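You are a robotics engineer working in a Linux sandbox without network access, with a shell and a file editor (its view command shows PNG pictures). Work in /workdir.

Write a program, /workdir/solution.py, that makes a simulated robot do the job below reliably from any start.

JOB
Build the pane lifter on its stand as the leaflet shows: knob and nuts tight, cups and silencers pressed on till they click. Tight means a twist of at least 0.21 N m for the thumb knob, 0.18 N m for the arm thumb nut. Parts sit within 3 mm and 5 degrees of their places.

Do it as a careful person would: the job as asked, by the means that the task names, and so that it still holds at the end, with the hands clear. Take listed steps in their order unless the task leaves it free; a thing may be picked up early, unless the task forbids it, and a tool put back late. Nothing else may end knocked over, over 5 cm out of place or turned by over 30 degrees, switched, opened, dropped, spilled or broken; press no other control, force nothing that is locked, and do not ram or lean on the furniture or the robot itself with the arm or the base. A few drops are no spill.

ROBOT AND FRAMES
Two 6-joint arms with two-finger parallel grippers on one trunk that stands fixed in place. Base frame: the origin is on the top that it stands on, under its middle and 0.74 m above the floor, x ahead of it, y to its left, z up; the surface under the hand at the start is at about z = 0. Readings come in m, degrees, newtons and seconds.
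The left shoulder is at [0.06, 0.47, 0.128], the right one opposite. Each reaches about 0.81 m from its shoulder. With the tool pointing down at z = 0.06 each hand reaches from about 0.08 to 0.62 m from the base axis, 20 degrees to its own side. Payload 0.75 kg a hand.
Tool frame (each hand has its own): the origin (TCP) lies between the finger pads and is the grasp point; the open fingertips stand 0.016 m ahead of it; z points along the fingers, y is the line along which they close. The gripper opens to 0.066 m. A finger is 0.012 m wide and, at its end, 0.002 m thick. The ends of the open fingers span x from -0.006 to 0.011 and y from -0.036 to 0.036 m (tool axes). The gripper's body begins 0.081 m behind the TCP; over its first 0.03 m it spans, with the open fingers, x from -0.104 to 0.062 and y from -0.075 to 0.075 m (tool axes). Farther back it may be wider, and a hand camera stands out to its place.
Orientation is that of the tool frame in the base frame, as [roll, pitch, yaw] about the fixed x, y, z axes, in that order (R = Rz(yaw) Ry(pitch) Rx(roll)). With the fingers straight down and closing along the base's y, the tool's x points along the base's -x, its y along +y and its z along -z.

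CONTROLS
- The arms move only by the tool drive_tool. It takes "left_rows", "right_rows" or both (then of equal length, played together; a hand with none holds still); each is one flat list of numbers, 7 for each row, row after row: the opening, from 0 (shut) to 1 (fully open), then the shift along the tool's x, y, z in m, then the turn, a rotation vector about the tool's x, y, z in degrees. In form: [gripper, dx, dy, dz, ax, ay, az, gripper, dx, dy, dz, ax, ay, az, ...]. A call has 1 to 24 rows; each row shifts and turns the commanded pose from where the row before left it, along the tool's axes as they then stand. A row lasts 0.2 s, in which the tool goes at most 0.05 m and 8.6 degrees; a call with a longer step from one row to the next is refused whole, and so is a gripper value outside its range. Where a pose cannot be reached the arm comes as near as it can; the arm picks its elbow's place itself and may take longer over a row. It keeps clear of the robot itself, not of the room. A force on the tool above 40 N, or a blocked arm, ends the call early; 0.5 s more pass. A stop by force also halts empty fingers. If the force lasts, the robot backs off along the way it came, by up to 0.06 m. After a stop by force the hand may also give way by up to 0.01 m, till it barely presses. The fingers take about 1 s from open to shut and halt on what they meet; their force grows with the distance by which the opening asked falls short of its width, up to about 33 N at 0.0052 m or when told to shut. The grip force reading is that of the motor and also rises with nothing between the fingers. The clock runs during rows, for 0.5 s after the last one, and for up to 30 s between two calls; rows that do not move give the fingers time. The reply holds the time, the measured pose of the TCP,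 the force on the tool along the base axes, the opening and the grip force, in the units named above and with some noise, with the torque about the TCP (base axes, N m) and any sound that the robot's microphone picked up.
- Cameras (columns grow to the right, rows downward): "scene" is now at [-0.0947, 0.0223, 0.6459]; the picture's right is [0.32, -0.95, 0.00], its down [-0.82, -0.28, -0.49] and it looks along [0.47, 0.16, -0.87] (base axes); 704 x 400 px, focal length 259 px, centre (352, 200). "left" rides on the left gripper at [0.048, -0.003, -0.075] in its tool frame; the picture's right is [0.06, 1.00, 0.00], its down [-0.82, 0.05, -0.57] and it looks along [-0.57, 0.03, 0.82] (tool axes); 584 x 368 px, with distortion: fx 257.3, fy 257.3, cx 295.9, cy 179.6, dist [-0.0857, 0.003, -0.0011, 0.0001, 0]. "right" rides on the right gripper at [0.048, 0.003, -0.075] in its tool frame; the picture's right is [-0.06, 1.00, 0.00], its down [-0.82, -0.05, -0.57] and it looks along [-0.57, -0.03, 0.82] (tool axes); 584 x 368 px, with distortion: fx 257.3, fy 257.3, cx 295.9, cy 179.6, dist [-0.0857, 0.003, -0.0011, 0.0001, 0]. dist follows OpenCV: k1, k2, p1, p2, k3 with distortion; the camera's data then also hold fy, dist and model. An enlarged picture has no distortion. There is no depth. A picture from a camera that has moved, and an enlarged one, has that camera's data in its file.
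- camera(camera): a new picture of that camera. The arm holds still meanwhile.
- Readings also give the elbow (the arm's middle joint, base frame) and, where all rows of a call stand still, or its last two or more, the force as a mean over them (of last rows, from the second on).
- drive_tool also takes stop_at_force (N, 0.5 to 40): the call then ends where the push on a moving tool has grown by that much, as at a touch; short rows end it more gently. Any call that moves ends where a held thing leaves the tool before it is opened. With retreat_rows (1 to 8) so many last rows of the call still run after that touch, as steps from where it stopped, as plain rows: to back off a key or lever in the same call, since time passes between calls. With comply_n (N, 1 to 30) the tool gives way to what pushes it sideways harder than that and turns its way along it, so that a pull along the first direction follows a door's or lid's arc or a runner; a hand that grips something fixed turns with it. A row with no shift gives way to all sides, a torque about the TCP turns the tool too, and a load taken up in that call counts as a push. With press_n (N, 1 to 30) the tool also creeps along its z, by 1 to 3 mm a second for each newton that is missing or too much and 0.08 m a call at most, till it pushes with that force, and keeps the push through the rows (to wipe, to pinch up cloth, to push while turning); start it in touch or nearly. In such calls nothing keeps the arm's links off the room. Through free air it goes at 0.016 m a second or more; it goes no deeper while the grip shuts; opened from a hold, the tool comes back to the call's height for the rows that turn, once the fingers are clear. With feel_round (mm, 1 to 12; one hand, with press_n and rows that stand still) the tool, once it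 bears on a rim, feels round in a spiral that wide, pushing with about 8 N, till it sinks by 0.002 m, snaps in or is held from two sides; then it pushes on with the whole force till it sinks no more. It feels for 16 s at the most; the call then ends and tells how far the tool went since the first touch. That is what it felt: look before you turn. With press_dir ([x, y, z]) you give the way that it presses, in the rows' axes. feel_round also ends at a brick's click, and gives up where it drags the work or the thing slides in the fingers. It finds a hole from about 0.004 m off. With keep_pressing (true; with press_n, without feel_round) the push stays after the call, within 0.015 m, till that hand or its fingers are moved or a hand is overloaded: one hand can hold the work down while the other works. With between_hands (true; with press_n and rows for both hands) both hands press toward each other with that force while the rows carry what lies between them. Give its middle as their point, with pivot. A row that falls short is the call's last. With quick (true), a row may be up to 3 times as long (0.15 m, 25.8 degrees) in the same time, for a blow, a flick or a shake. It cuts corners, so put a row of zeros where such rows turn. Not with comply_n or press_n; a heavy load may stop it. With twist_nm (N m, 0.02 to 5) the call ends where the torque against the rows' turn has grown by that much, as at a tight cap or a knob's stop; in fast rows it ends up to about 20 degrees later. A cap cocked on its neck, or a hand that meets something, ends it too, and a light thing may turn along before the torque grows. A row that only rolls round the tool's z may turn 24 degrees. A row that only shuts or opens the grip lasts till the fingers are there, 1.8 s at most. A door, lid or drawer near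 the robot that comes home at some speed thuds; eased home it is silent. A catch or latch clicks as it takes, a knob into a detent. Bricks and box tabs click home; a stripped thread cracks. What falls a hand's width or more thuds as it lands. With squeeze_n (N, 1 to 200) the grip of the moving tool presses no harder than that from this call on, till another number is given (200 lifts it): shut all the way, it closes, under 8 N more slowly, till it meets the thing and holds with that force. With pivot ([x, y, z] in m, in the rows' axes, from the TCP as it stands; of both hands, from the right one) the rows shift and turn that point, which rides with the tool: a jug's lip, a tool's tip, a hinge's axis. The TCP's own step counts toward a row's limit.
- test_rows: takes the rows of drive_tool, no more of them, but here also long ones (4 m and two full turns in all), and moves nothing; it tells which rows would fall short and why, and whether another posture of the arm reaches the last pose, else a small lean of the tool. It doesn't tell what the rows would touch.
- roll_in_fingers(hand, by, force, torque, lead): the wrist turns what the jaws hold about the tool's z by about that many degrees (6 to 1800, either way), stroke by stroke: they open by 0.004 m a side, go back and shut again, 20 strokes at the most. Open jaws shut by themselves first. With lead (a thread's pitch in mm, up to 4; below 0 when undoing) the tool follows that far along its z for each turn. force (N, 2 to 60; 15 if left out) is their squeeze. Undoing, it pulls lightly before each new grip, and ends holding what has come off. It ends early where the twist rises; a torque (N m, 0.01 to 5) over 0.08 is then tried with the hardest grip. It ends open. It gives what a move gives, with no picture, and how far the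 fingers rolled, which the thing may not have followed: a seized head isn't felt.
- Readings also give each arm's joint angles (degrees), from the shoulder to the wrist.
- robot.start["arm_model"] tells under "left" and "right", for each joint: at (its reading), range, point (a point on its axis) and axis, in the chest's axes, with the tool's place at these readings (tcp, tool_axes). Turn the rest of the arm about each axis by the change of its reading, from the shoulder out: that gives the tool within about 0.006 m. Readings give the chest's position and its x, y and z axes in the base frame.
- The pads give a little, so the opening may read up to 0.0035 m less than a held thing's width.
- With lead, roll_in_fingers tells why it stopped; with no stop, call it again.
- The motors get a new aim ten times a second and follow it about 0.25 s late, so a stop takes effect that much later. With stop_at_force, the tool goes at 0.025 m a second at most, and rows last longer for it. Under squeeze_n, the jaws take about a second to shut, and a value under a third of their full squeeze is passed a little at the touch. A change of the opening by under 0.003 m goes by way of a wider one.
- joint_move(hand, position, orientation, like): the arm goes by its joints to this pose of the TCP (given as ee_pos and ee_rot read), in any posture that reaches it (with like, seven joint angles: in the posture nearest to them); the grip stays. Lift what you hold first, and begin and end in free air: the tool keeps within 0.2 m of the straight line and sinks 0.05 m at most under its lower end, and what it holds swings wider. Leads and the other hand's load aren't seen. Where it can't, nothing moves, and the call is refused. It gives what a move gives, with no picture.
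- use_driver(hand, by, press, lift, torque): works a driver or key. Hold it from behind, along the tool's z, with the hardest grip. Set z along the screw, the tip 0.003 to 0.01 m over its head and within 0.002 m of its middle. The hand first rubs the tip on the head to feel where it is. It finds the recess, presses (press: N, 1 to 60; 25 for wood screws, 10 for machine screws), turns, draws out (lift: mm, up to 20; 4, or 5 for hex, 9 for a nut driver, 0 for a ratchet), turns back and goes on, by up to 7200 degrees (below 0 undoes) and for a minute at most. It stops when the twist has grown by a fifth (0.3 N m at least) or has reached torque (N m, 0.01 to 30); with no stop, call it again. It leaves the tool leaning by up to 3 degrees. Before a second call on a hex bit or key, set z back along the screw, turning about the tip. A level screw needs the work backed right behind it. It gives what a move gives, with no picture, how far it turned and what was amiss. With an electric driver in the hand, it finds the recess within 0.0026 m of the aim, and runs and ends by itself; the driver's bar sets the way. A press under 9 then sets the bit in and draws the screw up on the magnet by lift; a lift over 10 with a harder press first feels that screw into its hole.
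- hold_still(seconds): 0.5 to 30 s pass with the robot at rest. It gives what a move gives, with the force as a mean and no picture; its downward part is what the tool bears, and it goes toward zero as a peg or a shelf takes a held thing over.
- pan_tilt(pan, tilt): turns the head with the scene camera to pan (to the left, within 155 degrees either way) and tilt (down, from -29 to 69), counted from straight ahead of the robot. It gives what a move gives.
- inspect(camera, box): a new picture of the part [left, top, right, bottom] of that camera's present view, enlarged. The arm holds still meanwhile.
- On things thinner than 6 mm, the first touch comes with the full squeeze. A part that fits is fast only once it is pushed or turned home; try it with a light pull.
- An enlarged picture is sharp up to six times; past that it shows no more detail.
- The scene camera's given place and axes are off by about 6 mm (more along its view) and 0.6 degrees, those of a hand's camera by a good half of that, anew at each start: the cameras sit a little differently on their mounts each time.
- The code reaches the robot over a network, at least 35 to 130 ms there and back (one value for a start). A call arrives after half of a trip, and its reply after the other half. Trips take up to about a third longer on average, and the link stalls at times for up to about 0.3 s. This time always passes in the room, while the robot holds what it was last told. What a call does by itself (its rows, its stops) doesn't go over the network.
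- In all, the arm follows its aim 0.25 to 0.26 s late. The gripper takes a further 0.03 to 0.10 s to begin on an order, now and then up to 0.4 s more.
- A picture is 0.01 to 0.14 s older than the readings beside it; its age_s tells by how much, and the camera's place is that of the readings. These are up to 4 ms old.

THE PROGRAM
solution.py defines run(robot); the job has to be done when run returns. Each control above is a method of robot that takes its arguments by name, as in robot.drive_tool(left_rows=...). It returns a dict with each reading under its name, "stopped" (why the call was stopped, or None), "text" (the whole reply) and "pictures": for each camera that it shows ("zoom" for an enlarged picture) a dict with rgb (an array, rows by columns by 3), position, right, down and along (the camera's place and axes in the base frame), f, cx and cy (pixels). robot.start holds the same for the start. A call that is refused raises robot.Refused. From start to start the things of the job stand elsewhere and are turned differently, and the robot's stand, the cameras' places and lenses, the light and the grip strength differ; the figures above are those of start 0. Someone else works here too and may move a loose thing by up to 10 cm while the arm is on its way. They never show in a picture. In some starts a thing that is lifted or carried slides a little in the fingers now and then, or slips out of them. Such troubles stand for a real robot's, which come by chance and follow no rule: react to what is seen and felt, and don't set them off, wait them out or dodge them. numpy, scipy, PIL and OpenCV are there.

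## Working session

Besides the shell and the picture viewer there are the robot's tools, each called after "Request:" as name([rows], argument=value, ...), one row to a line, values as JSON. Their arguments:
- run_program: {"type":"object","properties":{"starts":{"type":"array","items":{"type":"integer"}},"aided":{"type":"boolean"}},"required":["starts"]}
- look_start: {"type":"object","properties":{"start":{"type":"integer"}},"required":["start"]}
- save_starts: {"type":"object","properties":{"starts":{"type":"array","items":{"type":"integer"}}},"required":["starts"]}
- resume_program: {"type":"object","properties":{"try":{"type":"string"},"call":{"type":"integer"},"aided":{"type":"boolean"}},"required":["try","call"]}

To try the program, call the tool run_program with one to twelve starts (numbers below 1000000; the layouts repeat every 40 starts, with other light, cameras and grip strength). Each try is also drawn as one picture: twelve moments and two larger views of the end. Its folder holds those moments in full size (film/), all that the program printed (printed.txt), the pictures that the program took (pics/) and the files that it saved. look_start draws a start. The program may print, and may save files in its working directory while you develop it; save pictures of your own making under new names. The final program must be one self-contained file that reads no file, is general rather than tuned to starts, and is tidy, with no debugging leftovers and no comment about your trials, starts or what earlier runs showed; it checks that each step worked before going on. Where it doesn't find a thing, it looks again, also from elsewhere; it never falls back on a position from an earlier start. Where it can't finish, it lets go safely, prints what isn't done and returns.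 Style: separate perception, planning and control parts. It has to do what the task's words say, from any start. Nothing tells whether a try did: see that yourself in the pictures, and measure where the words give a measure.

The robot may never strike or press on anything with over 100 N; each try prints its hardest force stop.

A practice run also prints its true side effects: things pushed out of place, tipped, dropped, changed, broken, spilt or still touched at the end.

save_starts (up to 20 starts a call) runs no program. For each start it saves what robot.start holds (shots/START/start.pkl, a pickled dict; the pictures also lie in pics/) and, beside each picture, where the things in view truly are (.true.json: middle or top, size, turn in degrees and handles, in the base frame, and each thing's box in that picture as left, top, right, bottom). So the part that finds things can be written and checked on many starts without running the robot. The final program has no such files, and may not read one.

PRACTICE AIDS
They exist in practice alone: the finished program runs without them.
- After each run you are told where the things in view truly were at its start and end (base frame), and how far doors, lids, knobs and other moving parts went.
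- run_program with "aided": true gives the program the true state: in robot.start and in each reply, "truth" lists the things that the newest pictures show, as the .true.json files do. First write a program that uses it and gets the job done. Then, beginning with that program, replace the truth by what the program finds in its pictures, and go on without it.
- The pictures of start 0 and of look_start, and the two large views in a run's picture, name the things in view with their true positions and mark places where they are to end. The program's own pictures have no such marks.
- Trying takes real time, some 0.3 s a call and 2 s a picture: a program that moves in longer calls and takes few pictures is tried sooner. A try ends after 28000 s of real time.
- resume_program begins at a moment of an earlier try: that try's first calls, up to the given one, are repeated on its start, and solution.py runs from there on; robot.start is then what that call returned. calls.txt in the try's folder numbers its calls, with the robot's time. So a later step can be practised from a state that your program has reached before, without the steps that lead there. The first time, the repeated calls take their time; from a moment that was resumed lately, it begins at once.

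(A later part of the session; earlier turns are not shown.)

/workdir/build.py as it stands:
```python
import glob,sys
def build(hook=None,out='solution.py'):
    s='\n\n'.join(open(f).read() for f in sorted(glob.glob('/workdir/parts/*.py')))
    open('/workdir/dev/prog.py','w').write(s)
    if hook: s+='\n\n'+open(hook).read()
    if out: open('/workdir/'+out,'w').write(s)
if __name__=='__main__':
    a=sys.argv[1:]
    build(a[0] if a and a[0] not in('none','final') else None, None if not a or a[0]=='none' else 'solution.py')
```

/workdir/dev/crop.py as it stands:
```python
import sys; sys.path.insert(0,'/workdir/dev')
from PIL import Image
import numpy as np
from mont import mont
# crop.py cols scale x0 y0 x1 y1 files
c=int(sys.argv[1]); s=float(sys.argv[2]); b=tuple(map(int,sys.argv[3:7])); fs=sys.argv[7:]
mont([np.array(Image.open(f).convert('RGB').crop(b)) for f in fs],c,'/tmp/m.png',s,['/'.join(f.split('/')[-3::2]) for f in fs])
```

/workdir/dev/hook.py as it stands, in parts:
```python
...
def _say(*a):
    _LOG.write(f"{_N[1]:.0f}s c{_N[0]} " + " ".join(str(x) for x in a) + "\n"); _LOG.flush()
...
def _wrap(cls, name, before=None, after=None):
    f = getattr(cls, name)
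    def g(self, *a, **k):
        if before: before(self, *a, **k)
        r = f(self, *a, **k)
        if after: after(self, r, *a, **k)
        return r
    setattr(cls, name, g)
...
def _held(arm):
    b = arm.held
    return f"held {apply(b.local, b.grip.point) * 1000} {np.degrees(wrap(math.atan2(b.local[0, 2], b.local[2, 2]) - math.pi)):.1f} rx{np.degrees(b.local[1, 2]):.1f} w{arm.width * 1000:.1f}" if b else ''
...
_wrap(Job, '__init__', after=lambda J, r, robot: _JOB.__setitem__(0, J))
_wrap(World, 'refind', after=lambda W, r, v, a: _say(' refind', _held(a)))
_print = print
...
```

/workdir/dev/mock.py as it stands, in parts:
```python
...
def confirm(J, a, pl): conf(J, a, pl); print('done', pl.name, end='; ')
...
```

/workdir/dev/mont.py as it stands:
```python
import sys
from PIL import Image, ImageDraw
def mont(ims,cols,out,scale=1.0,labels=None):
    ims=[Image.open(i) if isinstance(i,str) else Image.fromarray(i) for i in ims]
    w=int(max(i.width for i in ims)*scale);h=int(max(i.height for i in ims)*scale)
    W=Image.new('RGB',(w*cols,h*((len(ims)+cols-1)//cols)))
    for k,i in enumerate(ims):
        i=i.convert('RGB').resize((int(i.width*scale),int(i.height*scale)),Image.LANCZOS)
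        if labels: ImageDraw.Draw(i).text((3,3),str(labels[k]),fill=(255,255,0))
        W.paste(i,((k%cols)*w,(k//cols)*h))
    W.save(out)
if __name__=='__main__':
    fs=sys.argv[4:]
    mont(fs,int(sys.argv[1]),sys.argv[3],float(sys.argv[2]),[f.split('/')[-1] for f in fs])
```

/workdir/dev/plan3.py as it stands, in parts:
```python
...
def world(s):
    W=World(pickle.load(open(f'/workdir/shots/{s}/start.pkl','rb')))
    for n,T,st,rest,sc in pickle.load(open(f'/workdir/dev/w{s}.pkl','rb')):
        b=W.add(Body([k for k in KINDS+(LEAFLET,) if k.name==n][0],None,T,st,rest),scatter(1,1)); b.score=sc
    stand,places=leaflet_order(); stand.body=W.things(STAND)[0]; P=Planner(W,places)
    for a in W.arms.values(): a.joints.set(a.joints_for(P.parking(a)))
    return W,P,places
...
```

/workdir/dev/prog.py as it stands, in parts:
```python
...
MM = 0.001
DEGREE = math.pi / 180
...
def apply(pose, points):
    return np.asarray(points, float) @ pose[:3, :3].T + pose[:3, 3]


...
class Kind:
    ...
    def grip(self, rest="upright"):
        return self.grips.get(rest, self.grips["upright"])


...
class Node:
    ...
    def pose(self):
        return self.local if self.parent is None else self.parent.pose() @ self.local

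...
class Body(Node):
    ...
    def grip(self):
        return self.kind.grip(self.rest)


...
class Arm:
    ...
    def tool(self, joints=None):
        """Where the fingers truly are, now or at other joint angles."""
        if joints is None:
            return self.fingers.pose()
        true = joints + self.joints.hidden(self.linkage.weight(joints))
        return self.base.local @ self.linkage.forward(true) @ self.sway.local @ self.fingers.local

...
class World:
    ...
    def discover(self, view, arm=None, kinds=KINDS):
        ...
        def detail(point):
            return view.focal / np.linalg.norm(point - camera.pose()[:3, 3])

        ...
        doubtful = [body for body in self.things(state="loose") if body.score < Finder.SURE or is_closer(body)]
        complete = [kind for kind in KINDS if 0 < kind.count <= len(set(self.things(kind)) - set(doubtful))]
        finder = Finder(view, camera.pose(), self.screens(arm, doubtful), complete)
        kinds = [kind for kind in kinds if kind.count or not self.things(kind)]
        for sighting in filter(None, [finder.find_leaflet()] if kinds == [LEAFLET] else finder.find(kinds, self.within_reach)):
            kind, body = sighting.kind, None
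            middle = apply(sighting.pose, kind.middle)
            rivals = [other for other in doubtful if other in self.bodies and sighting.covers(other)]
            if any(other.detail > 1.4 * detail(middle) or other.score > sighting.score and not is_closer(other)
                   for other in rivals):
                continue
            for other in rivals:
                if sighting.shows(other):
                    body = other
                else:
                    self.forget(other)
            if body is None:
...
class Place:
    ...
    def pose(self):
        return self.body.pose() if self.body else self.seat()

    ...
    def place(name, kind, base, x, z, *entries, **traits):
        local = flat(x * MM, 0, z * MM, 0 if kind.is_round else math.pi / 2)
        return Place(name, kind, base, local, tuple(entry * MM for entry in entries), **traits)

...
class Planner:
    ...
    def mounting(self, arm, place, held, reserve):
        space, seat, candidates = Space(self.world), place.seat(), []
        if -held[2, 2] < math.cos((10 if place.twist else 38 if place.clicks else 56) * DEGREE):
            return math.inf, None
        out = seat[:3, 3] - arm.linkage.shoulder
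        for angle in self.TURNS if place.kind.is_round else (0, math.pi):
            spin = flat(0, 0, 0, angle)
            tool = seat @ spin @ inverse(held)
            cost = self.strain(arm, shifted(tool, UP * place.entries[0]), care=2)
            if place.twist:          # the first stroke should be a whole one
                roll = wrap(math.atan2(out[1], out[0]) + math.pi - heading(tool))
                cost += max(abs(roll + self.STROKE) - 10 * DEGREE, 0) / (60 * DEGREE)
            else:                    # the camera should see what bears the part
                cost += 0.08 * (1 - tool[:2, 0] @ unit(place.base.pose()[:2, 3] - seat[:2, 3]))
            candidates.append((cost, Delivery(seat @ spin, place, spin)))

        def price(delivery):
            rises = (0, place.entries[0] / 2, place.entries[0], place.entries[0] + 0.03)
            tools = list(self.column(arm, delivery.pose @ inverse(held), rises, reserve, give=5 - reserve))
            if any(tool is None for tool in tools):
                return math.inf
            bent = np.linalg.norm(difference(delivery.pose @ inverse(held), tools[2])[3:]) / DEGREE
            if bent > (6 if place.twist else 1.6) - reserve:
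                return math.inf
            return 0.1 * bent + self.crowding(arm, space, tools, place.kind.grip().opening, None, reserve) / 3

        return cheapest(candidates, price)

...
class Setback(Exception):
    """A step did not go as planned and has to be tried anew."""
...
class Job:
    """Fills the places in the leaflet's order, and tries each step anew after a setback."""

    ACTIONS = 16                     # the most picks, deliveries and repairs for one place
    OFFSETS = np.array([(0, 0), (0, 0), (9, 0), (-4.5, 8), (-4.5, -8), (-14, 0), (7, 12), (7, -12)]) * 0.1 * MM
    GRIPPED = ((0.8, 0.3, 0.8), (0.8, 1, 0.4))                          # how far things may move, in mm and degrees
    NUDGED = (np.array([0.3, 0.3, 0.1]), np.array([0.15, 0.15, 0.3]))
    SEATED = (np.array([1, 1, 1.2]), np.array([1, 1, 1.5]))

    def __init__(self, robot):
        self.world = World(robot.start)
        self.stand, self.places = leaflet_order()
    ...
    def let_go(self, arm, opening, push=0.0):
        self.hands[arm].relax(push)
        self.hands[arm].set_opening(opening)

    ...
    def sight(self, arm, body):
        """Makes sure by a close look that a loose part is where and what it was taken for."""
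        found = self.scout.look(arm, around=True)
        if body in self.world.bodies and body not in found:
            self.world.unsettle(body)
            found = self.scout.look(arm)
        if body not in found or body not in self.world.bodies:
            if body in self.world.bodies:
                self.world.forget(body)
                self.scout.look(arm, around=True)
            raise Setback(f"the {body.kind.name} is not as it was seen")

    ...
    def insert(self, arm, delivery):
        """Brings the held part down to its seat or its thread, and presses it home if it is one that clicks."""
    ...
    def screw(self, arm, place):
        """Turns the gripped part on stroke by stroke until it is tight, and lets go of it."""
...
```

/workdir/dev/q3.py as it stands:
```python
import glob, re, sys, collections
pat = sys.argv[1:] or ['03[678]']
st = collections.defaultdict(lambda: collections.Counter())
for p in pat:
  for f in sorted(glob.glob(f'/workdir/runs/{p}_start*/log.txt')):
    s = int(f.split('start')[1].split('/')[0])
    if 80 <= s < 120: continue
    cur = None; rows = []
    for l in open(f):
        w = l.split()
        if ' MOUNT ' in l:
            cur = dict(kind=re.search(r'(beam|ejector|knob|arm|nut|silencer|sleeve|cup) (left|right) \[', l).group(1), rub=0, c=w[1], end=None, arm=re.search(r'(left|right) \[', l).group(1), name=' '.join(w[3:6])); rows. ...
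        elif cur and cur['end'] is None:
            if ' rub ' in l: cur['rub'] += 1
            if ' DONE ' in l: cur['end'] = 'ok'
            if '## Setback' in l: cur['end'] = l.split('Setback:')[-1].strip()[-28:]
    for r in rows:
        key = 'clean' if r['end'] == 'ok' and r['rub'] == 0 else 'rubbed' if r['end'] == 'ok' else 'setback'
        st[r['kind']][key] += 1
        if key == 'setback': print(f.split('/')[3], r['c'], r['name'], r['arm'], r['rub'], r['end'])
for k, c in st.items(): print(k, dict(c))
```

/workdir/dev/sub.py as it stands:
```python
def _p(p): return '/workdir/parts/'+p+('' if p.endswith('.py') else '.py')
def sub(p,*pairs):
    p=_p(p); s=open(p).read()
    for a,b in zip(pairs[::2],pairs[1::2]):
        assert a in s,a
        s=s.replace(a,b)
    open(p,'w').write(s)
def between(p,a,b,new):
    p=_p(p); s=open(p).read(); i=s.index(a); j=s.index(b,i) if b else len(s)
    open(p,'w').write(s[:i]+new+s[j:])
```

View /tmp/m.png

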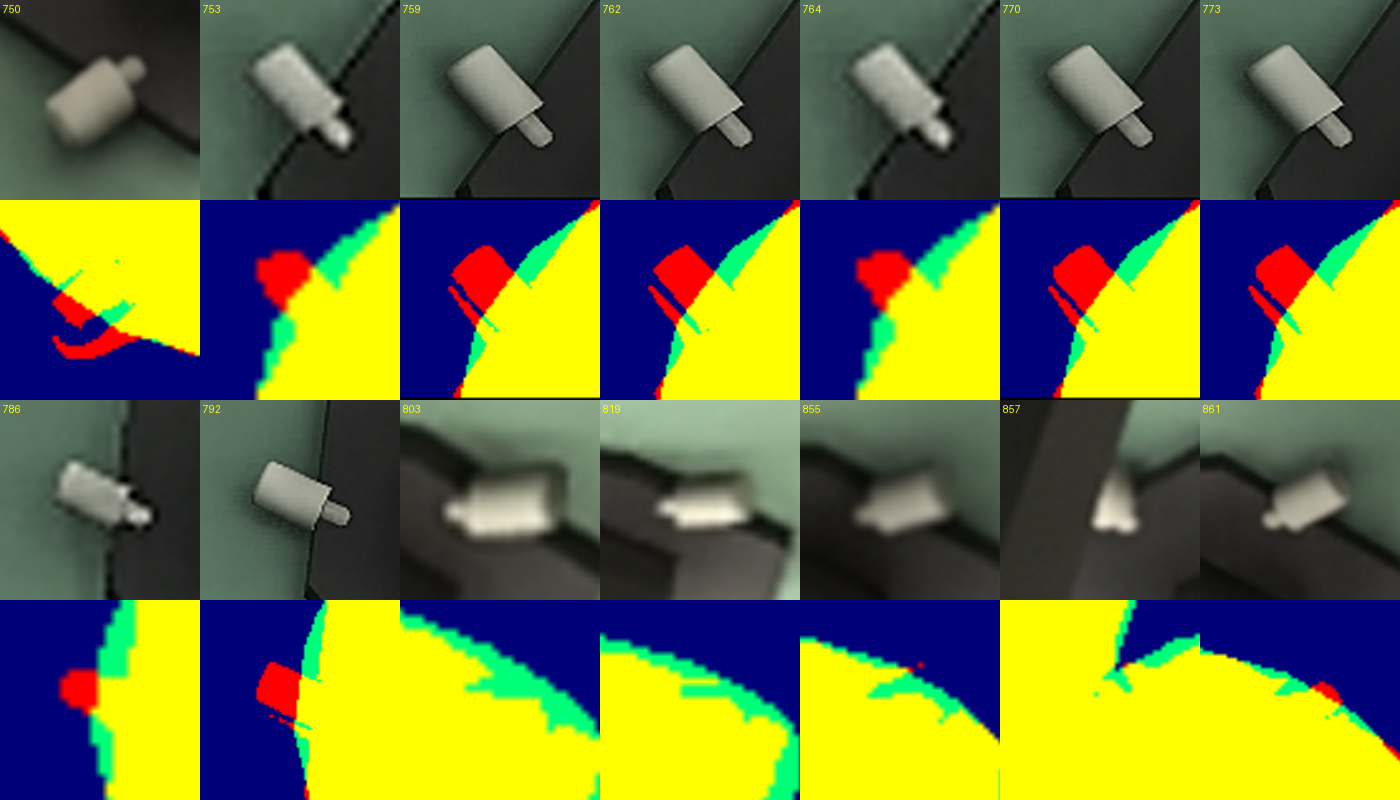

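```bash
cd /workdir; python3 - <<'E'
import sys; sys.path.insert(0,'dev')
from sub import *
sub('d_world','other.detail > 1.4 * detail(middle)','other.detail > 1.15 * detail(middle)')
sub('g_job','ACTIONS = 16 ','ACTIONS = 30 ','''        if body not in found or body not in self.world.bodies:
''','''        is_sunk = apply(body.pose(), body.kind.shape.corners)[:, 2].min() < -2.5 * MM
        if is_sunk or body not in found or body not in self.world.bodies:
''')
E
python3 build.py none; cd dev; python3 q3.py '039_start*'; python3 q5.py '039_start*' | tail -12; ./lg 039_start52 596 640 170;  ./lg 039_start49 1052 1072 170
```

```text
tool x y | out, side | base x y | j6 rub
0 rms nan
c596  look r sil*0.75 arm^0.65 bea^0.88 sta0.89 eje^0.90 nut^0.91 kno^0.79 held [ 1.8 -0.  15.8] 8.4 rx-1.0 w14.7
c599  reach 0.7/0.7
c600  look r sil*0.84 arm^0.95 bea^0.53 sta0.88 eje^0.88 kno^0.67 nut^0.94 held [ 1.9  0.  15.6] 8.2 rx-1.1 w14.7
c603  reach 1.5/-3.6 0.4/0.6 0.1/0.8
c610  lower 11.7 -> -2.0: 0.6/-4.4 1.1/2.9 0.3/-0.7 0.5/1.2 0.8/-3.5 1.0/0.6 0.4/1.0 aside 0.4 h -1.0 ang 1.9 v [-0.4 -0. ] F [-14.0, -23.1, -2.8]
c610  entered silencer aside 0.4 h -1.0 ang 1.9 v [-0.4 -0. ] st 0.981
c611  look r sil*0.67 arm^0.94 bea^0.92 eje^0.59 sta0.91 kno^0.57 nut^0.81 held [ 1.8  0.  16.4] 8.2 rx-1.0 w14.7
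c615  rub 1.5 d [0.2 0.1 0. ] F [1.6, 3.0, 9.7]
c618  rub 1.5 d [0.3 0.1 0.2] F [-0.2, -1.1, 7.1]
c619 ## Setback: the right silencer does not click
c622  look r sil*0.65 arm^0.68 bea^0.94 sta0.91 eje^0.90 nut^1.00 kno^0.78 held [ 1.5  0.  16.7] 7.9 rx-0.9 w14.6
c622 MOUNT right silencer right [355.7 -10.3  74.9]
c625  look r sil*0.73 bea^0.79 sta0.98 eje^0.98 arm^0.60 arm^0.54 kno^0.88 held [ 1.9 -0.  16. ] 8.1 rx-0.9 w14.6
c628  reach 0.4/1.0
c629  look r sil*0.71 bea^0.71 sta0.90 eje^0.99 arm^0.52 nut^0.79 held [ 2.  -0.  15.8] 8.0 rx-0.8 w14.6
c630  reach 0.4/-0.9
c636  lower 11.7 -> -2.0: 0.3/0.3 0.7/0.5 0.2/0.4 0.5/0.6 0.6/1.1 0.6/0.6 aside 0.6 h -1.4 ang 0.0 v [-0.2  0.6] F [-7.0, -11.4, -0.4]
c636  entered silencer aside 0.6 h -1.4 ang 0.0 v [-0.2  0.6] st 0.901
c637  look r sil*0.65 bea^0.65 sta0.91 eje^0.97 arm^0.58 nut^0.73 held [ 2.  -0.  15.7] 8.2 rx-0.7 w14.6
c1052  look l cup*0.75 arm^0.79 sta0.85 sle^0.77 held [ 3.  -0.1 -5.5] 0.1 rx0.1 w34.1
c1055  reach 0.6/0.4
c1056  look l cup*0.80 arm^0.74 sta0.73 sle^0.64 eje^0.85 bea^0.94 held [ 2.9 -0.2 -5.4] -0.1 rx0.1 w34.1
c1058  reach 0.9/-0.1 0.3/0.1
c1062  lower 12.5 -> -2.0: 0.6/0.3 0.6/2.1 0.9/3.9 1.7/3.4 aside 2.0 h 9.9 ang 0.6 v [0.9 1.7] F [1.4, -3.1, 12.9]
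c1063  rub 1.8 d [-1.3  0.   5. ] F [0.9, -2.7, 3.0]
c1066  lower 4.8 -> -2.0: 0.2/0.2 0.5/0.9 0.4/1.1 aside 1.9 h -0.9 ang 0.1 v [-0.   1.9] F [6.3, -7.6, 2.7]
c1066  entered suction cup aside 1.9 h -0.9 ang 0.1 v [-0.   1.9] st 0.650
c1067  look l arm^0.67 sta0.74 sle^0.82 held [ 2.9 -0.2 -5.4] -0.1 rx0.1 w33.6
c1068  refind held [ 1.1 -0.2 -3.4] -4.8 rx1.5 w33.6
c1069  look l cup*0.62 arm^0.65 sta0.74 sle^0.79 held [ 1.1 -0.2 -3.4] -4.8 rx1.6 w33.6
c1070 ## Setback: the near left cup has not gone on straight/workdir/dev/q5.py:40: RuntimeWarning: Mean of empty slice.
  e = np.array([r[2:4] for r in rows]); print(len(e), 'rms', np.sqrt((e ** 2).mean(0)).round(2).tolist())
numpy/_core/_methods.py:144: RuntimeWarning: invalid value encountered in scalar divide
  ret = ret.dtype.type(ret / rcount)
```

```bash
cd /workdir/dev; cat q3.py; head -20 q5.py
```

```text
import glob, re, sys, collections
pat = sys.argv[1:] or ['03[678]']
st = collections.defaultdict(lambda: collections.Counter())
for p in pat:
  for f in sorted(glob.glob(f'/workdir/runs/{p}_start*/log.txt')):
    s = int(f.split('start')[1].split('/')[0])
    if 80 <= s < 120: continue
    cur = None; rows = []
    for l in open(f):
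        w = l.split()
        if ' MOUNT ' in l:
            cur = dict(kind=re.search(r'(beam|ejector|knob|arm|nut|silencer|sleeve|cup) (left|right) \[', l).group(1), rub=0, c=w[1], end=None, arm=re.search(r'(left|right) \[', l).group(1), name=' '.join(w[3:6])); rows.append(cur)
        elif cur and cur['end'] is None:
            if ' rub ' in l: cur['rub'] += 1
            if ' DONE ' in l: cur['end'] = 'ok'
            if '## Setback' in l: cur['end'] = l.split('Setback:')[-1].strip()[-28:]
    for r in rows:
        key = 'clean' if r['end'] == 'ok' and r['rub'] == 0 else 'rubbed' if r['end'] == 'ok' else 'setback'
        st[r['kind']][key] += 1
        if key == 'setback': print(f.split('/')[3], r['c'], r['name'], r['arm'], r['rub'], r['end'])
for k, c in st.items(): print(k, dict(c))
"""true miss of each part just before it is lowered"""
from st import *
import re, collections
rows = []
for p in sys.argv[1:]:
  for f in sorted(glob.glob(f'/workdir/runs/{p}_start*/log.txt')):
    run = f.split('/')[3]; s = int(run.split('start')[1])
    if 80 <= s < 120: continue
    C = {c[0]: c for c in calls(run)}
    if not C[0][3].get('truth'): continue
    L = Linkage(C[0][3]['arm_model']['left'], np.array(C[0][3]['chest position']))
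    cur = None; ms = []
    for l in open(f):
        n = int(l.split()[1][1:])
        m = re.search(r'MOUNT (.*) (left|right) \[(.*)\]', l)
        if m: cur = dict(name=m.group(1), arm=m.group(2), seat=np.array(m.group(3).split(), float), n=None, rub=0); ms.append(cur)
        elif cur and ' reach ' in l and 'low' not in cur: cur['n'] = n
        elif cur and ' lower ' in l: cur['low'] = 1
        elif cur and ' rub ' in l: cur['rub'] += 1
        elif cur and ' DONE ' in l:
```

```bash
cd /workdir/dev; python3 q3.py 039; python3 q5.py 039 2>&1 | tail -12
```

```text
039_start122 c127 main beam left left 0 the held thing left the tool
039_start122 c545 left thumb nut left 0 the held thing left the tool
039_start122 c785 right silencer right right 0 t be made out in the fingers
039_start122 c793 right silencer right right 16 ight silencer keeps catching
039_start122 c954 right silencer left left 0 the held thing left the tool
039_start123 c335 left cross arm left 0 the held thing left the tool
039_start128 c199 thumb knob left left 0 the held thing left the tool
039_start128 c227 thumb knob left left 0 pose is now the measured one
039_start128 c580 left silencer left left 0 the held thing left the tool
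039_start128 c766 right silencer left left 0 cer has not gone on straight
039_start128 c792 right silencer left left 2 ight silencer does not click
039_start131 c226 left cross arm left 0 the held thing left the tool
039_start131 c255 left cross arm left 16 eft cross arm keeps catching
039_start131 c714 right silencer right right 0 the held thing left the tool
039_start137 c466 left thumb nut left 0 the held thing left the tool
039_start49 c287 right cross arm left 0 pose is now the measured one
039_start49 c1049 near left cup left 1 cup has not gone on straight
039_start52 c591 right silencer right right 2 ight silencer does not click
beam {'setback': 1, 'clean': 9, 'rubbed': 3}
ejector {'clean': 12}
knob {'clean': 8, 'setback': 2, 'rubbed': 3}
arm {'clean': 19, 'setback': 4, 'rubbed': 5}
nut {'setback': 2, 'rubbed': 9, 'clean': 13}
silencer {'clean': 15, 'setback': 8, 'rubbed': 1}
sleeve {'clean': 22, 'rubbed': 2}
cup {'clean': 20, 'rubbed': 4, 'setback': 1}
left silencer l        6 [ -0.   -0.1   0.1   0.1   0.2   0.  128.7   0. ] sd [0.8 0.7] j6sd 16
left silencer r        4 [-0.6  0.7  0.5  0.1  0.2  0.5 56.4  0. ] sd [0.9 0.4] j6sd 90
right silencer l       2 [ -1.8   0.5   1.6  -1.2   0.   -2.  -51.5   0. ] sd [0.2 0.6] j6sd 11
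right silencer r       5 [  0.5  -0.3  -0.8   0.3  -0.6  -0.4 124.1   0.8] sd [2. 1.] j6sd 55
far left sleeve l      5 [-0.2  0.   0.1  0.2  0.2  0.  44.   0. ] sd [0.4 0. ] j6sd 10
far left sleeve r      1 [ -1.   -1.   -1.4   0.1  -1.   -1.  126.1   0. ] sd [0. 0.] j6sd 0
far right sleeve l     2 [ 0.3  0.4 -0.3 -0.4 -0.5  0.  97.   0. ] sd [0.3 0.4] j6sd 0
far right sleeve r     4 [ 0.5 -0.1 -0.2  0.2 -0.2  0.  60.6  0. ] sd [0.5 0.5] j6sd 26
near left sleeve l     3 [   0.6    0.7    1.     0.1    0.7   -0.7 -129.6    0. ] sd [0.5 0.5] j6sd 10
near left sleeve r     3 [  -0.     0.3   -0.1   -0.2    0.3    0.  -135.8    0.7] sd [0.5 1.8] j6sd 3
near right sleeve r    6 [   0.1   -0.3    0.1    0.2    0.     0.2 -115.1    1.3] sd [1.2 1. ] j6sd 18
143 rms [1.06, 0.92]
```

```bash
cd /workdir/dev; ./ev 039_start131 226 380; ./lg 039_start131 240 285 170 | head -24; echo; ./ev 039_start128 199 260;  ./lg 039_start128 226 245 150 | head -12
```

```text
c226 MOUNT left cross arm left [257 125 62];c227 INJECT cross arm row 2;c228 ## the left arm was stopped: the held thing left the tool;c229 forget cross arm held [228 206 118];c235 add cross arm upright [205 251];c244 PICK cross arm upright left [391 198 5] lean 0;c255 MOUNT left cross arm left [258 125 61];c363 ## the left cross arm keeps catching;c366 MOUNT left cross arm left [258 125 61]
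c244 PICK cross arm upright left [391.  198.6   5.8] lean 0  cpu 38
c247  look l F0.99 bea^0.66 arm0.92 sta0.95 
c251  look l F1.00 arm0.85 sta0.93 
c252  reach 0.2/0.0
c255 MOUNT left cross arm left [258.8 125.5  61.8]
c257  look l arm*0.83 bea^0.97 sta0.87 eje^1.00 arm0.85 kno^0.92 held [ 0.7  0.  14.2] -0.3 rx0.2 w23.6
c260  reach 0.3/-0.5
c261  look l arm*0.83 bea^0.96 sta0.72 eje^1.00 arm0.84 kno^0.78 held [ 0.5  0.  14.4] -0.2 rx0.2 w23.6
c265  reach 1.0/-1.4 0.7/-0.9 0.5/0.3 1.0/-0.6
c269  lower 26.5 -> 7.0: 0.8/-1.1 0.3/1.1 0.3/3.0 0.5/2.8 aside 1.0 h 23.3 ang 0.4 v [0.6 0.3] F [2.2, -2.6, 13.5]
c270  rub 1.8 d [0.1 0.3 0.4] F [-0.6, 2.5, 10.2]
c271  rub 3.0 d [-0.   0.3  0. ] F [0.3, 0.3, 11.8]
c273  reach 0.6/0.7
c274  look l arm*0.81 bea^0.97 sta0.78 eje^1.00 arm0.86 kno^0.77 held [ 0.4  0.  14.3] -1.1 rx0.2 w23.6
c275  reach 0.2/-0.4
c280  lower 26.5 -> 7.0: 0.9/-0.8 0.5/0.7 1.7/2.4 1.6/4.3 1.6/4.2 aside 2.2 h 22.7 ang 0.8 v [1.2 1.5] F [1.9, -3.4, 14.1]
c281  rub 1.8 d [ 0.1 -0.   0.2] F [0.8, -2.6, 16.2]
c282  rub 3.0 d [0.4 0.1 0.5] F [0.5, 2.7, 11.5]
c284  reach 0.3/-1.1
c285  look l arm*0.72 bea^0.96 sta0.77 eje^0.99 arm0.85 kno^0.80 held [ 0.4  0.  14. ] -1.7 rx0.3 w23.6

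c199 MOUNT knob left [309 82 84];c200 INJECT knob row 2;c201 ## the left arm was stopped: the held thing left the tool;c202 forget knob held [136 37 81];c213 add knob upright [179 41];c215 PICK knob upright left [179 41 13] lean 0;c227 MOUNT knob left [309 83 84];c231 refind held [-2 -0 12] -30 rx-0 w31.1;c260 ## the left arm was stopped: stopped in row 1 (left hand): the held thing left the to
c227 MOUNT thumb knob left [309.5  83.   84.3]
c230  look l kno*0.51 bea^0.66 eje^0.97 sta0.96 arm0.91 arm0.77 cup0.91 held [-1.2  0.1 12. ] -0.5 rx0.0 w31.1
c231  refind held [-2.  -0.2 12.5] -30.7 rx-0.4 w31.1
c232  look l kno*0.85 bea^0.72 eje^0.99 sta0.96 arm0.90 arm0.77 cup0.92 held [-2.1 -0.2 12.5] -30.8 rx-0.4 w31.1
c235  reach 0.5/0.3
c236  look l kno*0.77 bea^0.83 sta0.96 eje^1.00 arm0.85 sle0.92 cup0.79 held [-2.1 -0.2 12.5] -31.1 rx-0.4 w31.1
c237  reach 0.4/-0.1
c242  lower 14.0 -> 6.0: 0.2/0.5 1.1/2.2 1.7/4.0 0.7/0.0 0.7/2.0 aside 0.8 h 8.0 ang 0.3 v [ 0.6 -0.5] F [-3.7, 1.9, 3.2]
c242  entered thumb knob aside 0.8 h 8.0 ang 0.3 v [ 0.6 -0.5] st 0.650
c243  look l kno*0.83 bea^0.82 sta0.94 eje^1.00 arm0.83 sle0.92 held [-2.  -0.2 11.8] -31.0 rx-0.4 w31.1
c244 STOP stopped in row 3 (left hand): the torque grew by the amount asked; the commanded pose is now the measured one
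```

```bash
cd /workdir/dev; ./lg 039_start128 244 300 150 | head -24; ./lg 039_start131 363 385 170 | head; A=../runs/039_start131/ov; python3 crop.py 2 2 130 20 470 260 $A/0261.jpg $A/0274.jpg $A/0366.jpg $(ls $A/037* | sed -n 2p)
```

```text
c244 STOP stopped in row 3 (left hand): the torque grew by the amount asked; the commanded pose is now the measured one
c260 STOP stopped in row 1 (left hand): the held thing left the tool; the commanded pose is now the measured one
c260 ## Setback: the left arm was stopped: stopped in row 1 (left hand): the held thing left the tool; the commanded pose is now the measured one
c264  look l bea^0.71 sta0.95 eje^0.89 arm0.63 kno^1.00 sle1.00 cup0.89 
c264 MEND thumb knob aside 2.2 h 2.4 ang 0.4
c266  look l F0.99 bea^0.76 sta0.94 eje^0.96 arm0.68 kno^0.92 hol0.85 
c268  look l F0.98 bea^0.76 sta0.90 eje^0.80 arm0.87 kno^0.75 cup0.94 
c272  reach 0.4/0.2
c274  regrip w30.4 [ 0.8 -0.3 14.8]
c280  reach 0.2/-0.2
c282  regrip w30.9 [ 1.5 -0.3 14.1]
c287  regrip w29.9 [ 1.5 -0.1 13.7]
c292  regrip w30.6 [ 0.8 -0.1 14.2]
c297  regrip w30.7 [ 0.6  0.  13.9]
c363 ## Setback: the left cross arm keeps catching
c366  look l arm*0.83 bea^0.71 sta0.92 eje^0.82 arm0.76 kno^0.91 held [ 0.6  0.1 12.1] -11.0 rx0.3 w23.6
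c366 MOUNT left cross arm left [258.4 125.5  61.8]
c369  look l arm*0.82 bea^0.58 sta0.90 eje^0.82 arm0.89 kno^0.90 held [ 1.2  0.  11.8] -11.6 rx0.3 w23.6
c372  reach 0.6/-0.4
c373  look l arm*0.83 bea^0.62 sta0.88 eje^0.87 arm0.87 kno^0.86 held [ 1.3  0.  11.7] -11.3 rx0.4 w23.6
c375  reach 0.4/-1.3 0.1/-0.0
c383  lower 26.5 -> 7.0: 0.4/-0.2 0.5/-0.3 0.4/-0.5 0.6/0.3 0.6/-0.8 0.8/-0.7 0.5/-0.6 0.8/-0.3 aside 0.8 h 6.7 ang 0.1 v [-0.5  0.6] F [0.0, -0.1, 2.7]
c383  entered cross arm aside 0.8 h 6.7 ang 0.1 v [-0.5  0.6] st 0.738
c384  reach 0.6/0.4
```

View /tmp/m.png

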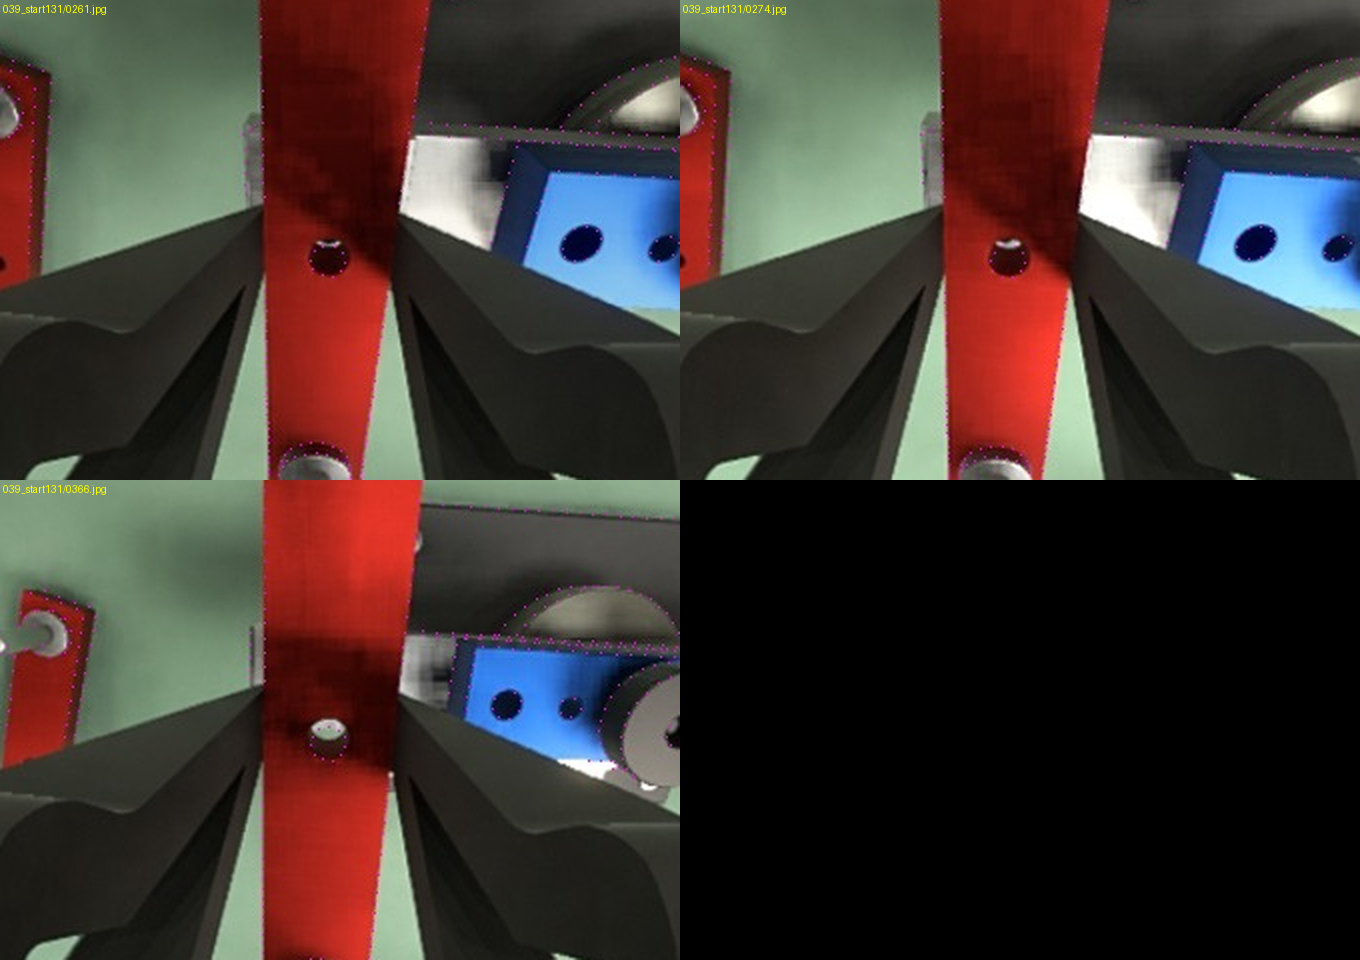

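```bash
cd /workdir; python3 - <<'E'
import sys; sys.path.insert(0,'dev')
from sub import *
sub('g_job','''        if place.twist:
            self.screw(arm, place)
        else:
            self.let_go(arm, place.kind.grip().opening, push=4 * place.clicks)
        self.confirm(arm, place)
''','''        if place.twist and -arm.tool()[2, 2] > math.cos(6 * DEGREE):
            self.screw(arm, place)
        else:
            self.let_go(arm, place.kind.grip().opening, push=4 * place.clicks)
            if place.twist:
                raise Setback(f"the {place.name} has to be gripped anew to be turned")
        self.confirm(arm, place)
''')
p='dev/hook.py'; s=open(p).read()
s=s.replace("_wrap(World, 'refind', after=lambda W, r, v, a: _say(' refind', _held(a)))","_RF = ['']\n_wrap(World, 'refind', before=lambda W, v, a: _RF.__setitem__(0, _held(a)), after=lambda W, r, v, a: _held(a) != _RF[0] and _say(' refind', _RF[0], '->', _held(a)))")
open(p,'w').write(s)
E
python3 build.py none; cd dev; grep -n "refind\|check_load\|def look\|observe" mock.py; (OMP_NUM_THREADS=1 timeout 500 python3 mock.py 9 0.15 2>&1 | tail -3); cd ..; python3 build.py dev/hook.py; cp -r parts parts_040
```

```text
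58:def look(S, arm, around=False): return {} if rng.random() < p else {b: Match(None, None) for b in W.bodies}
64:Link.picture = lambda *a: None; World.refind = lambda *a: None; Scout.look = look; Scout.scan = scan; Scout.calibrate = lambda *a: None; Hand.twist = lambda H: rng.random()
  File "<string>", line 2244, in check_load
  File "<string>", line 1226, in observe
AttributeError: 'NoneType' object has no attribute 'given_pose'
```

```bash
cd /workdir/dev; sed -i 's/^Link.picture = lambda \*a: None;/World.observe = lambda W, v, arm=None: look(None, arm); Link.picture = lambda *a: None;/' mock.py; cd ..; python3 build.py none; cd dev;  (OMP_NUM_THREADS=1 timeout 500 python3 mock.py 9 0.15 2>&1 | tail -3); cd ..; python3 build.py dev/hook.py
```

```text
Setback: the right arm was stopped: the held thing left the tool
The pane lifter is built.
102.43571662902832 942
```

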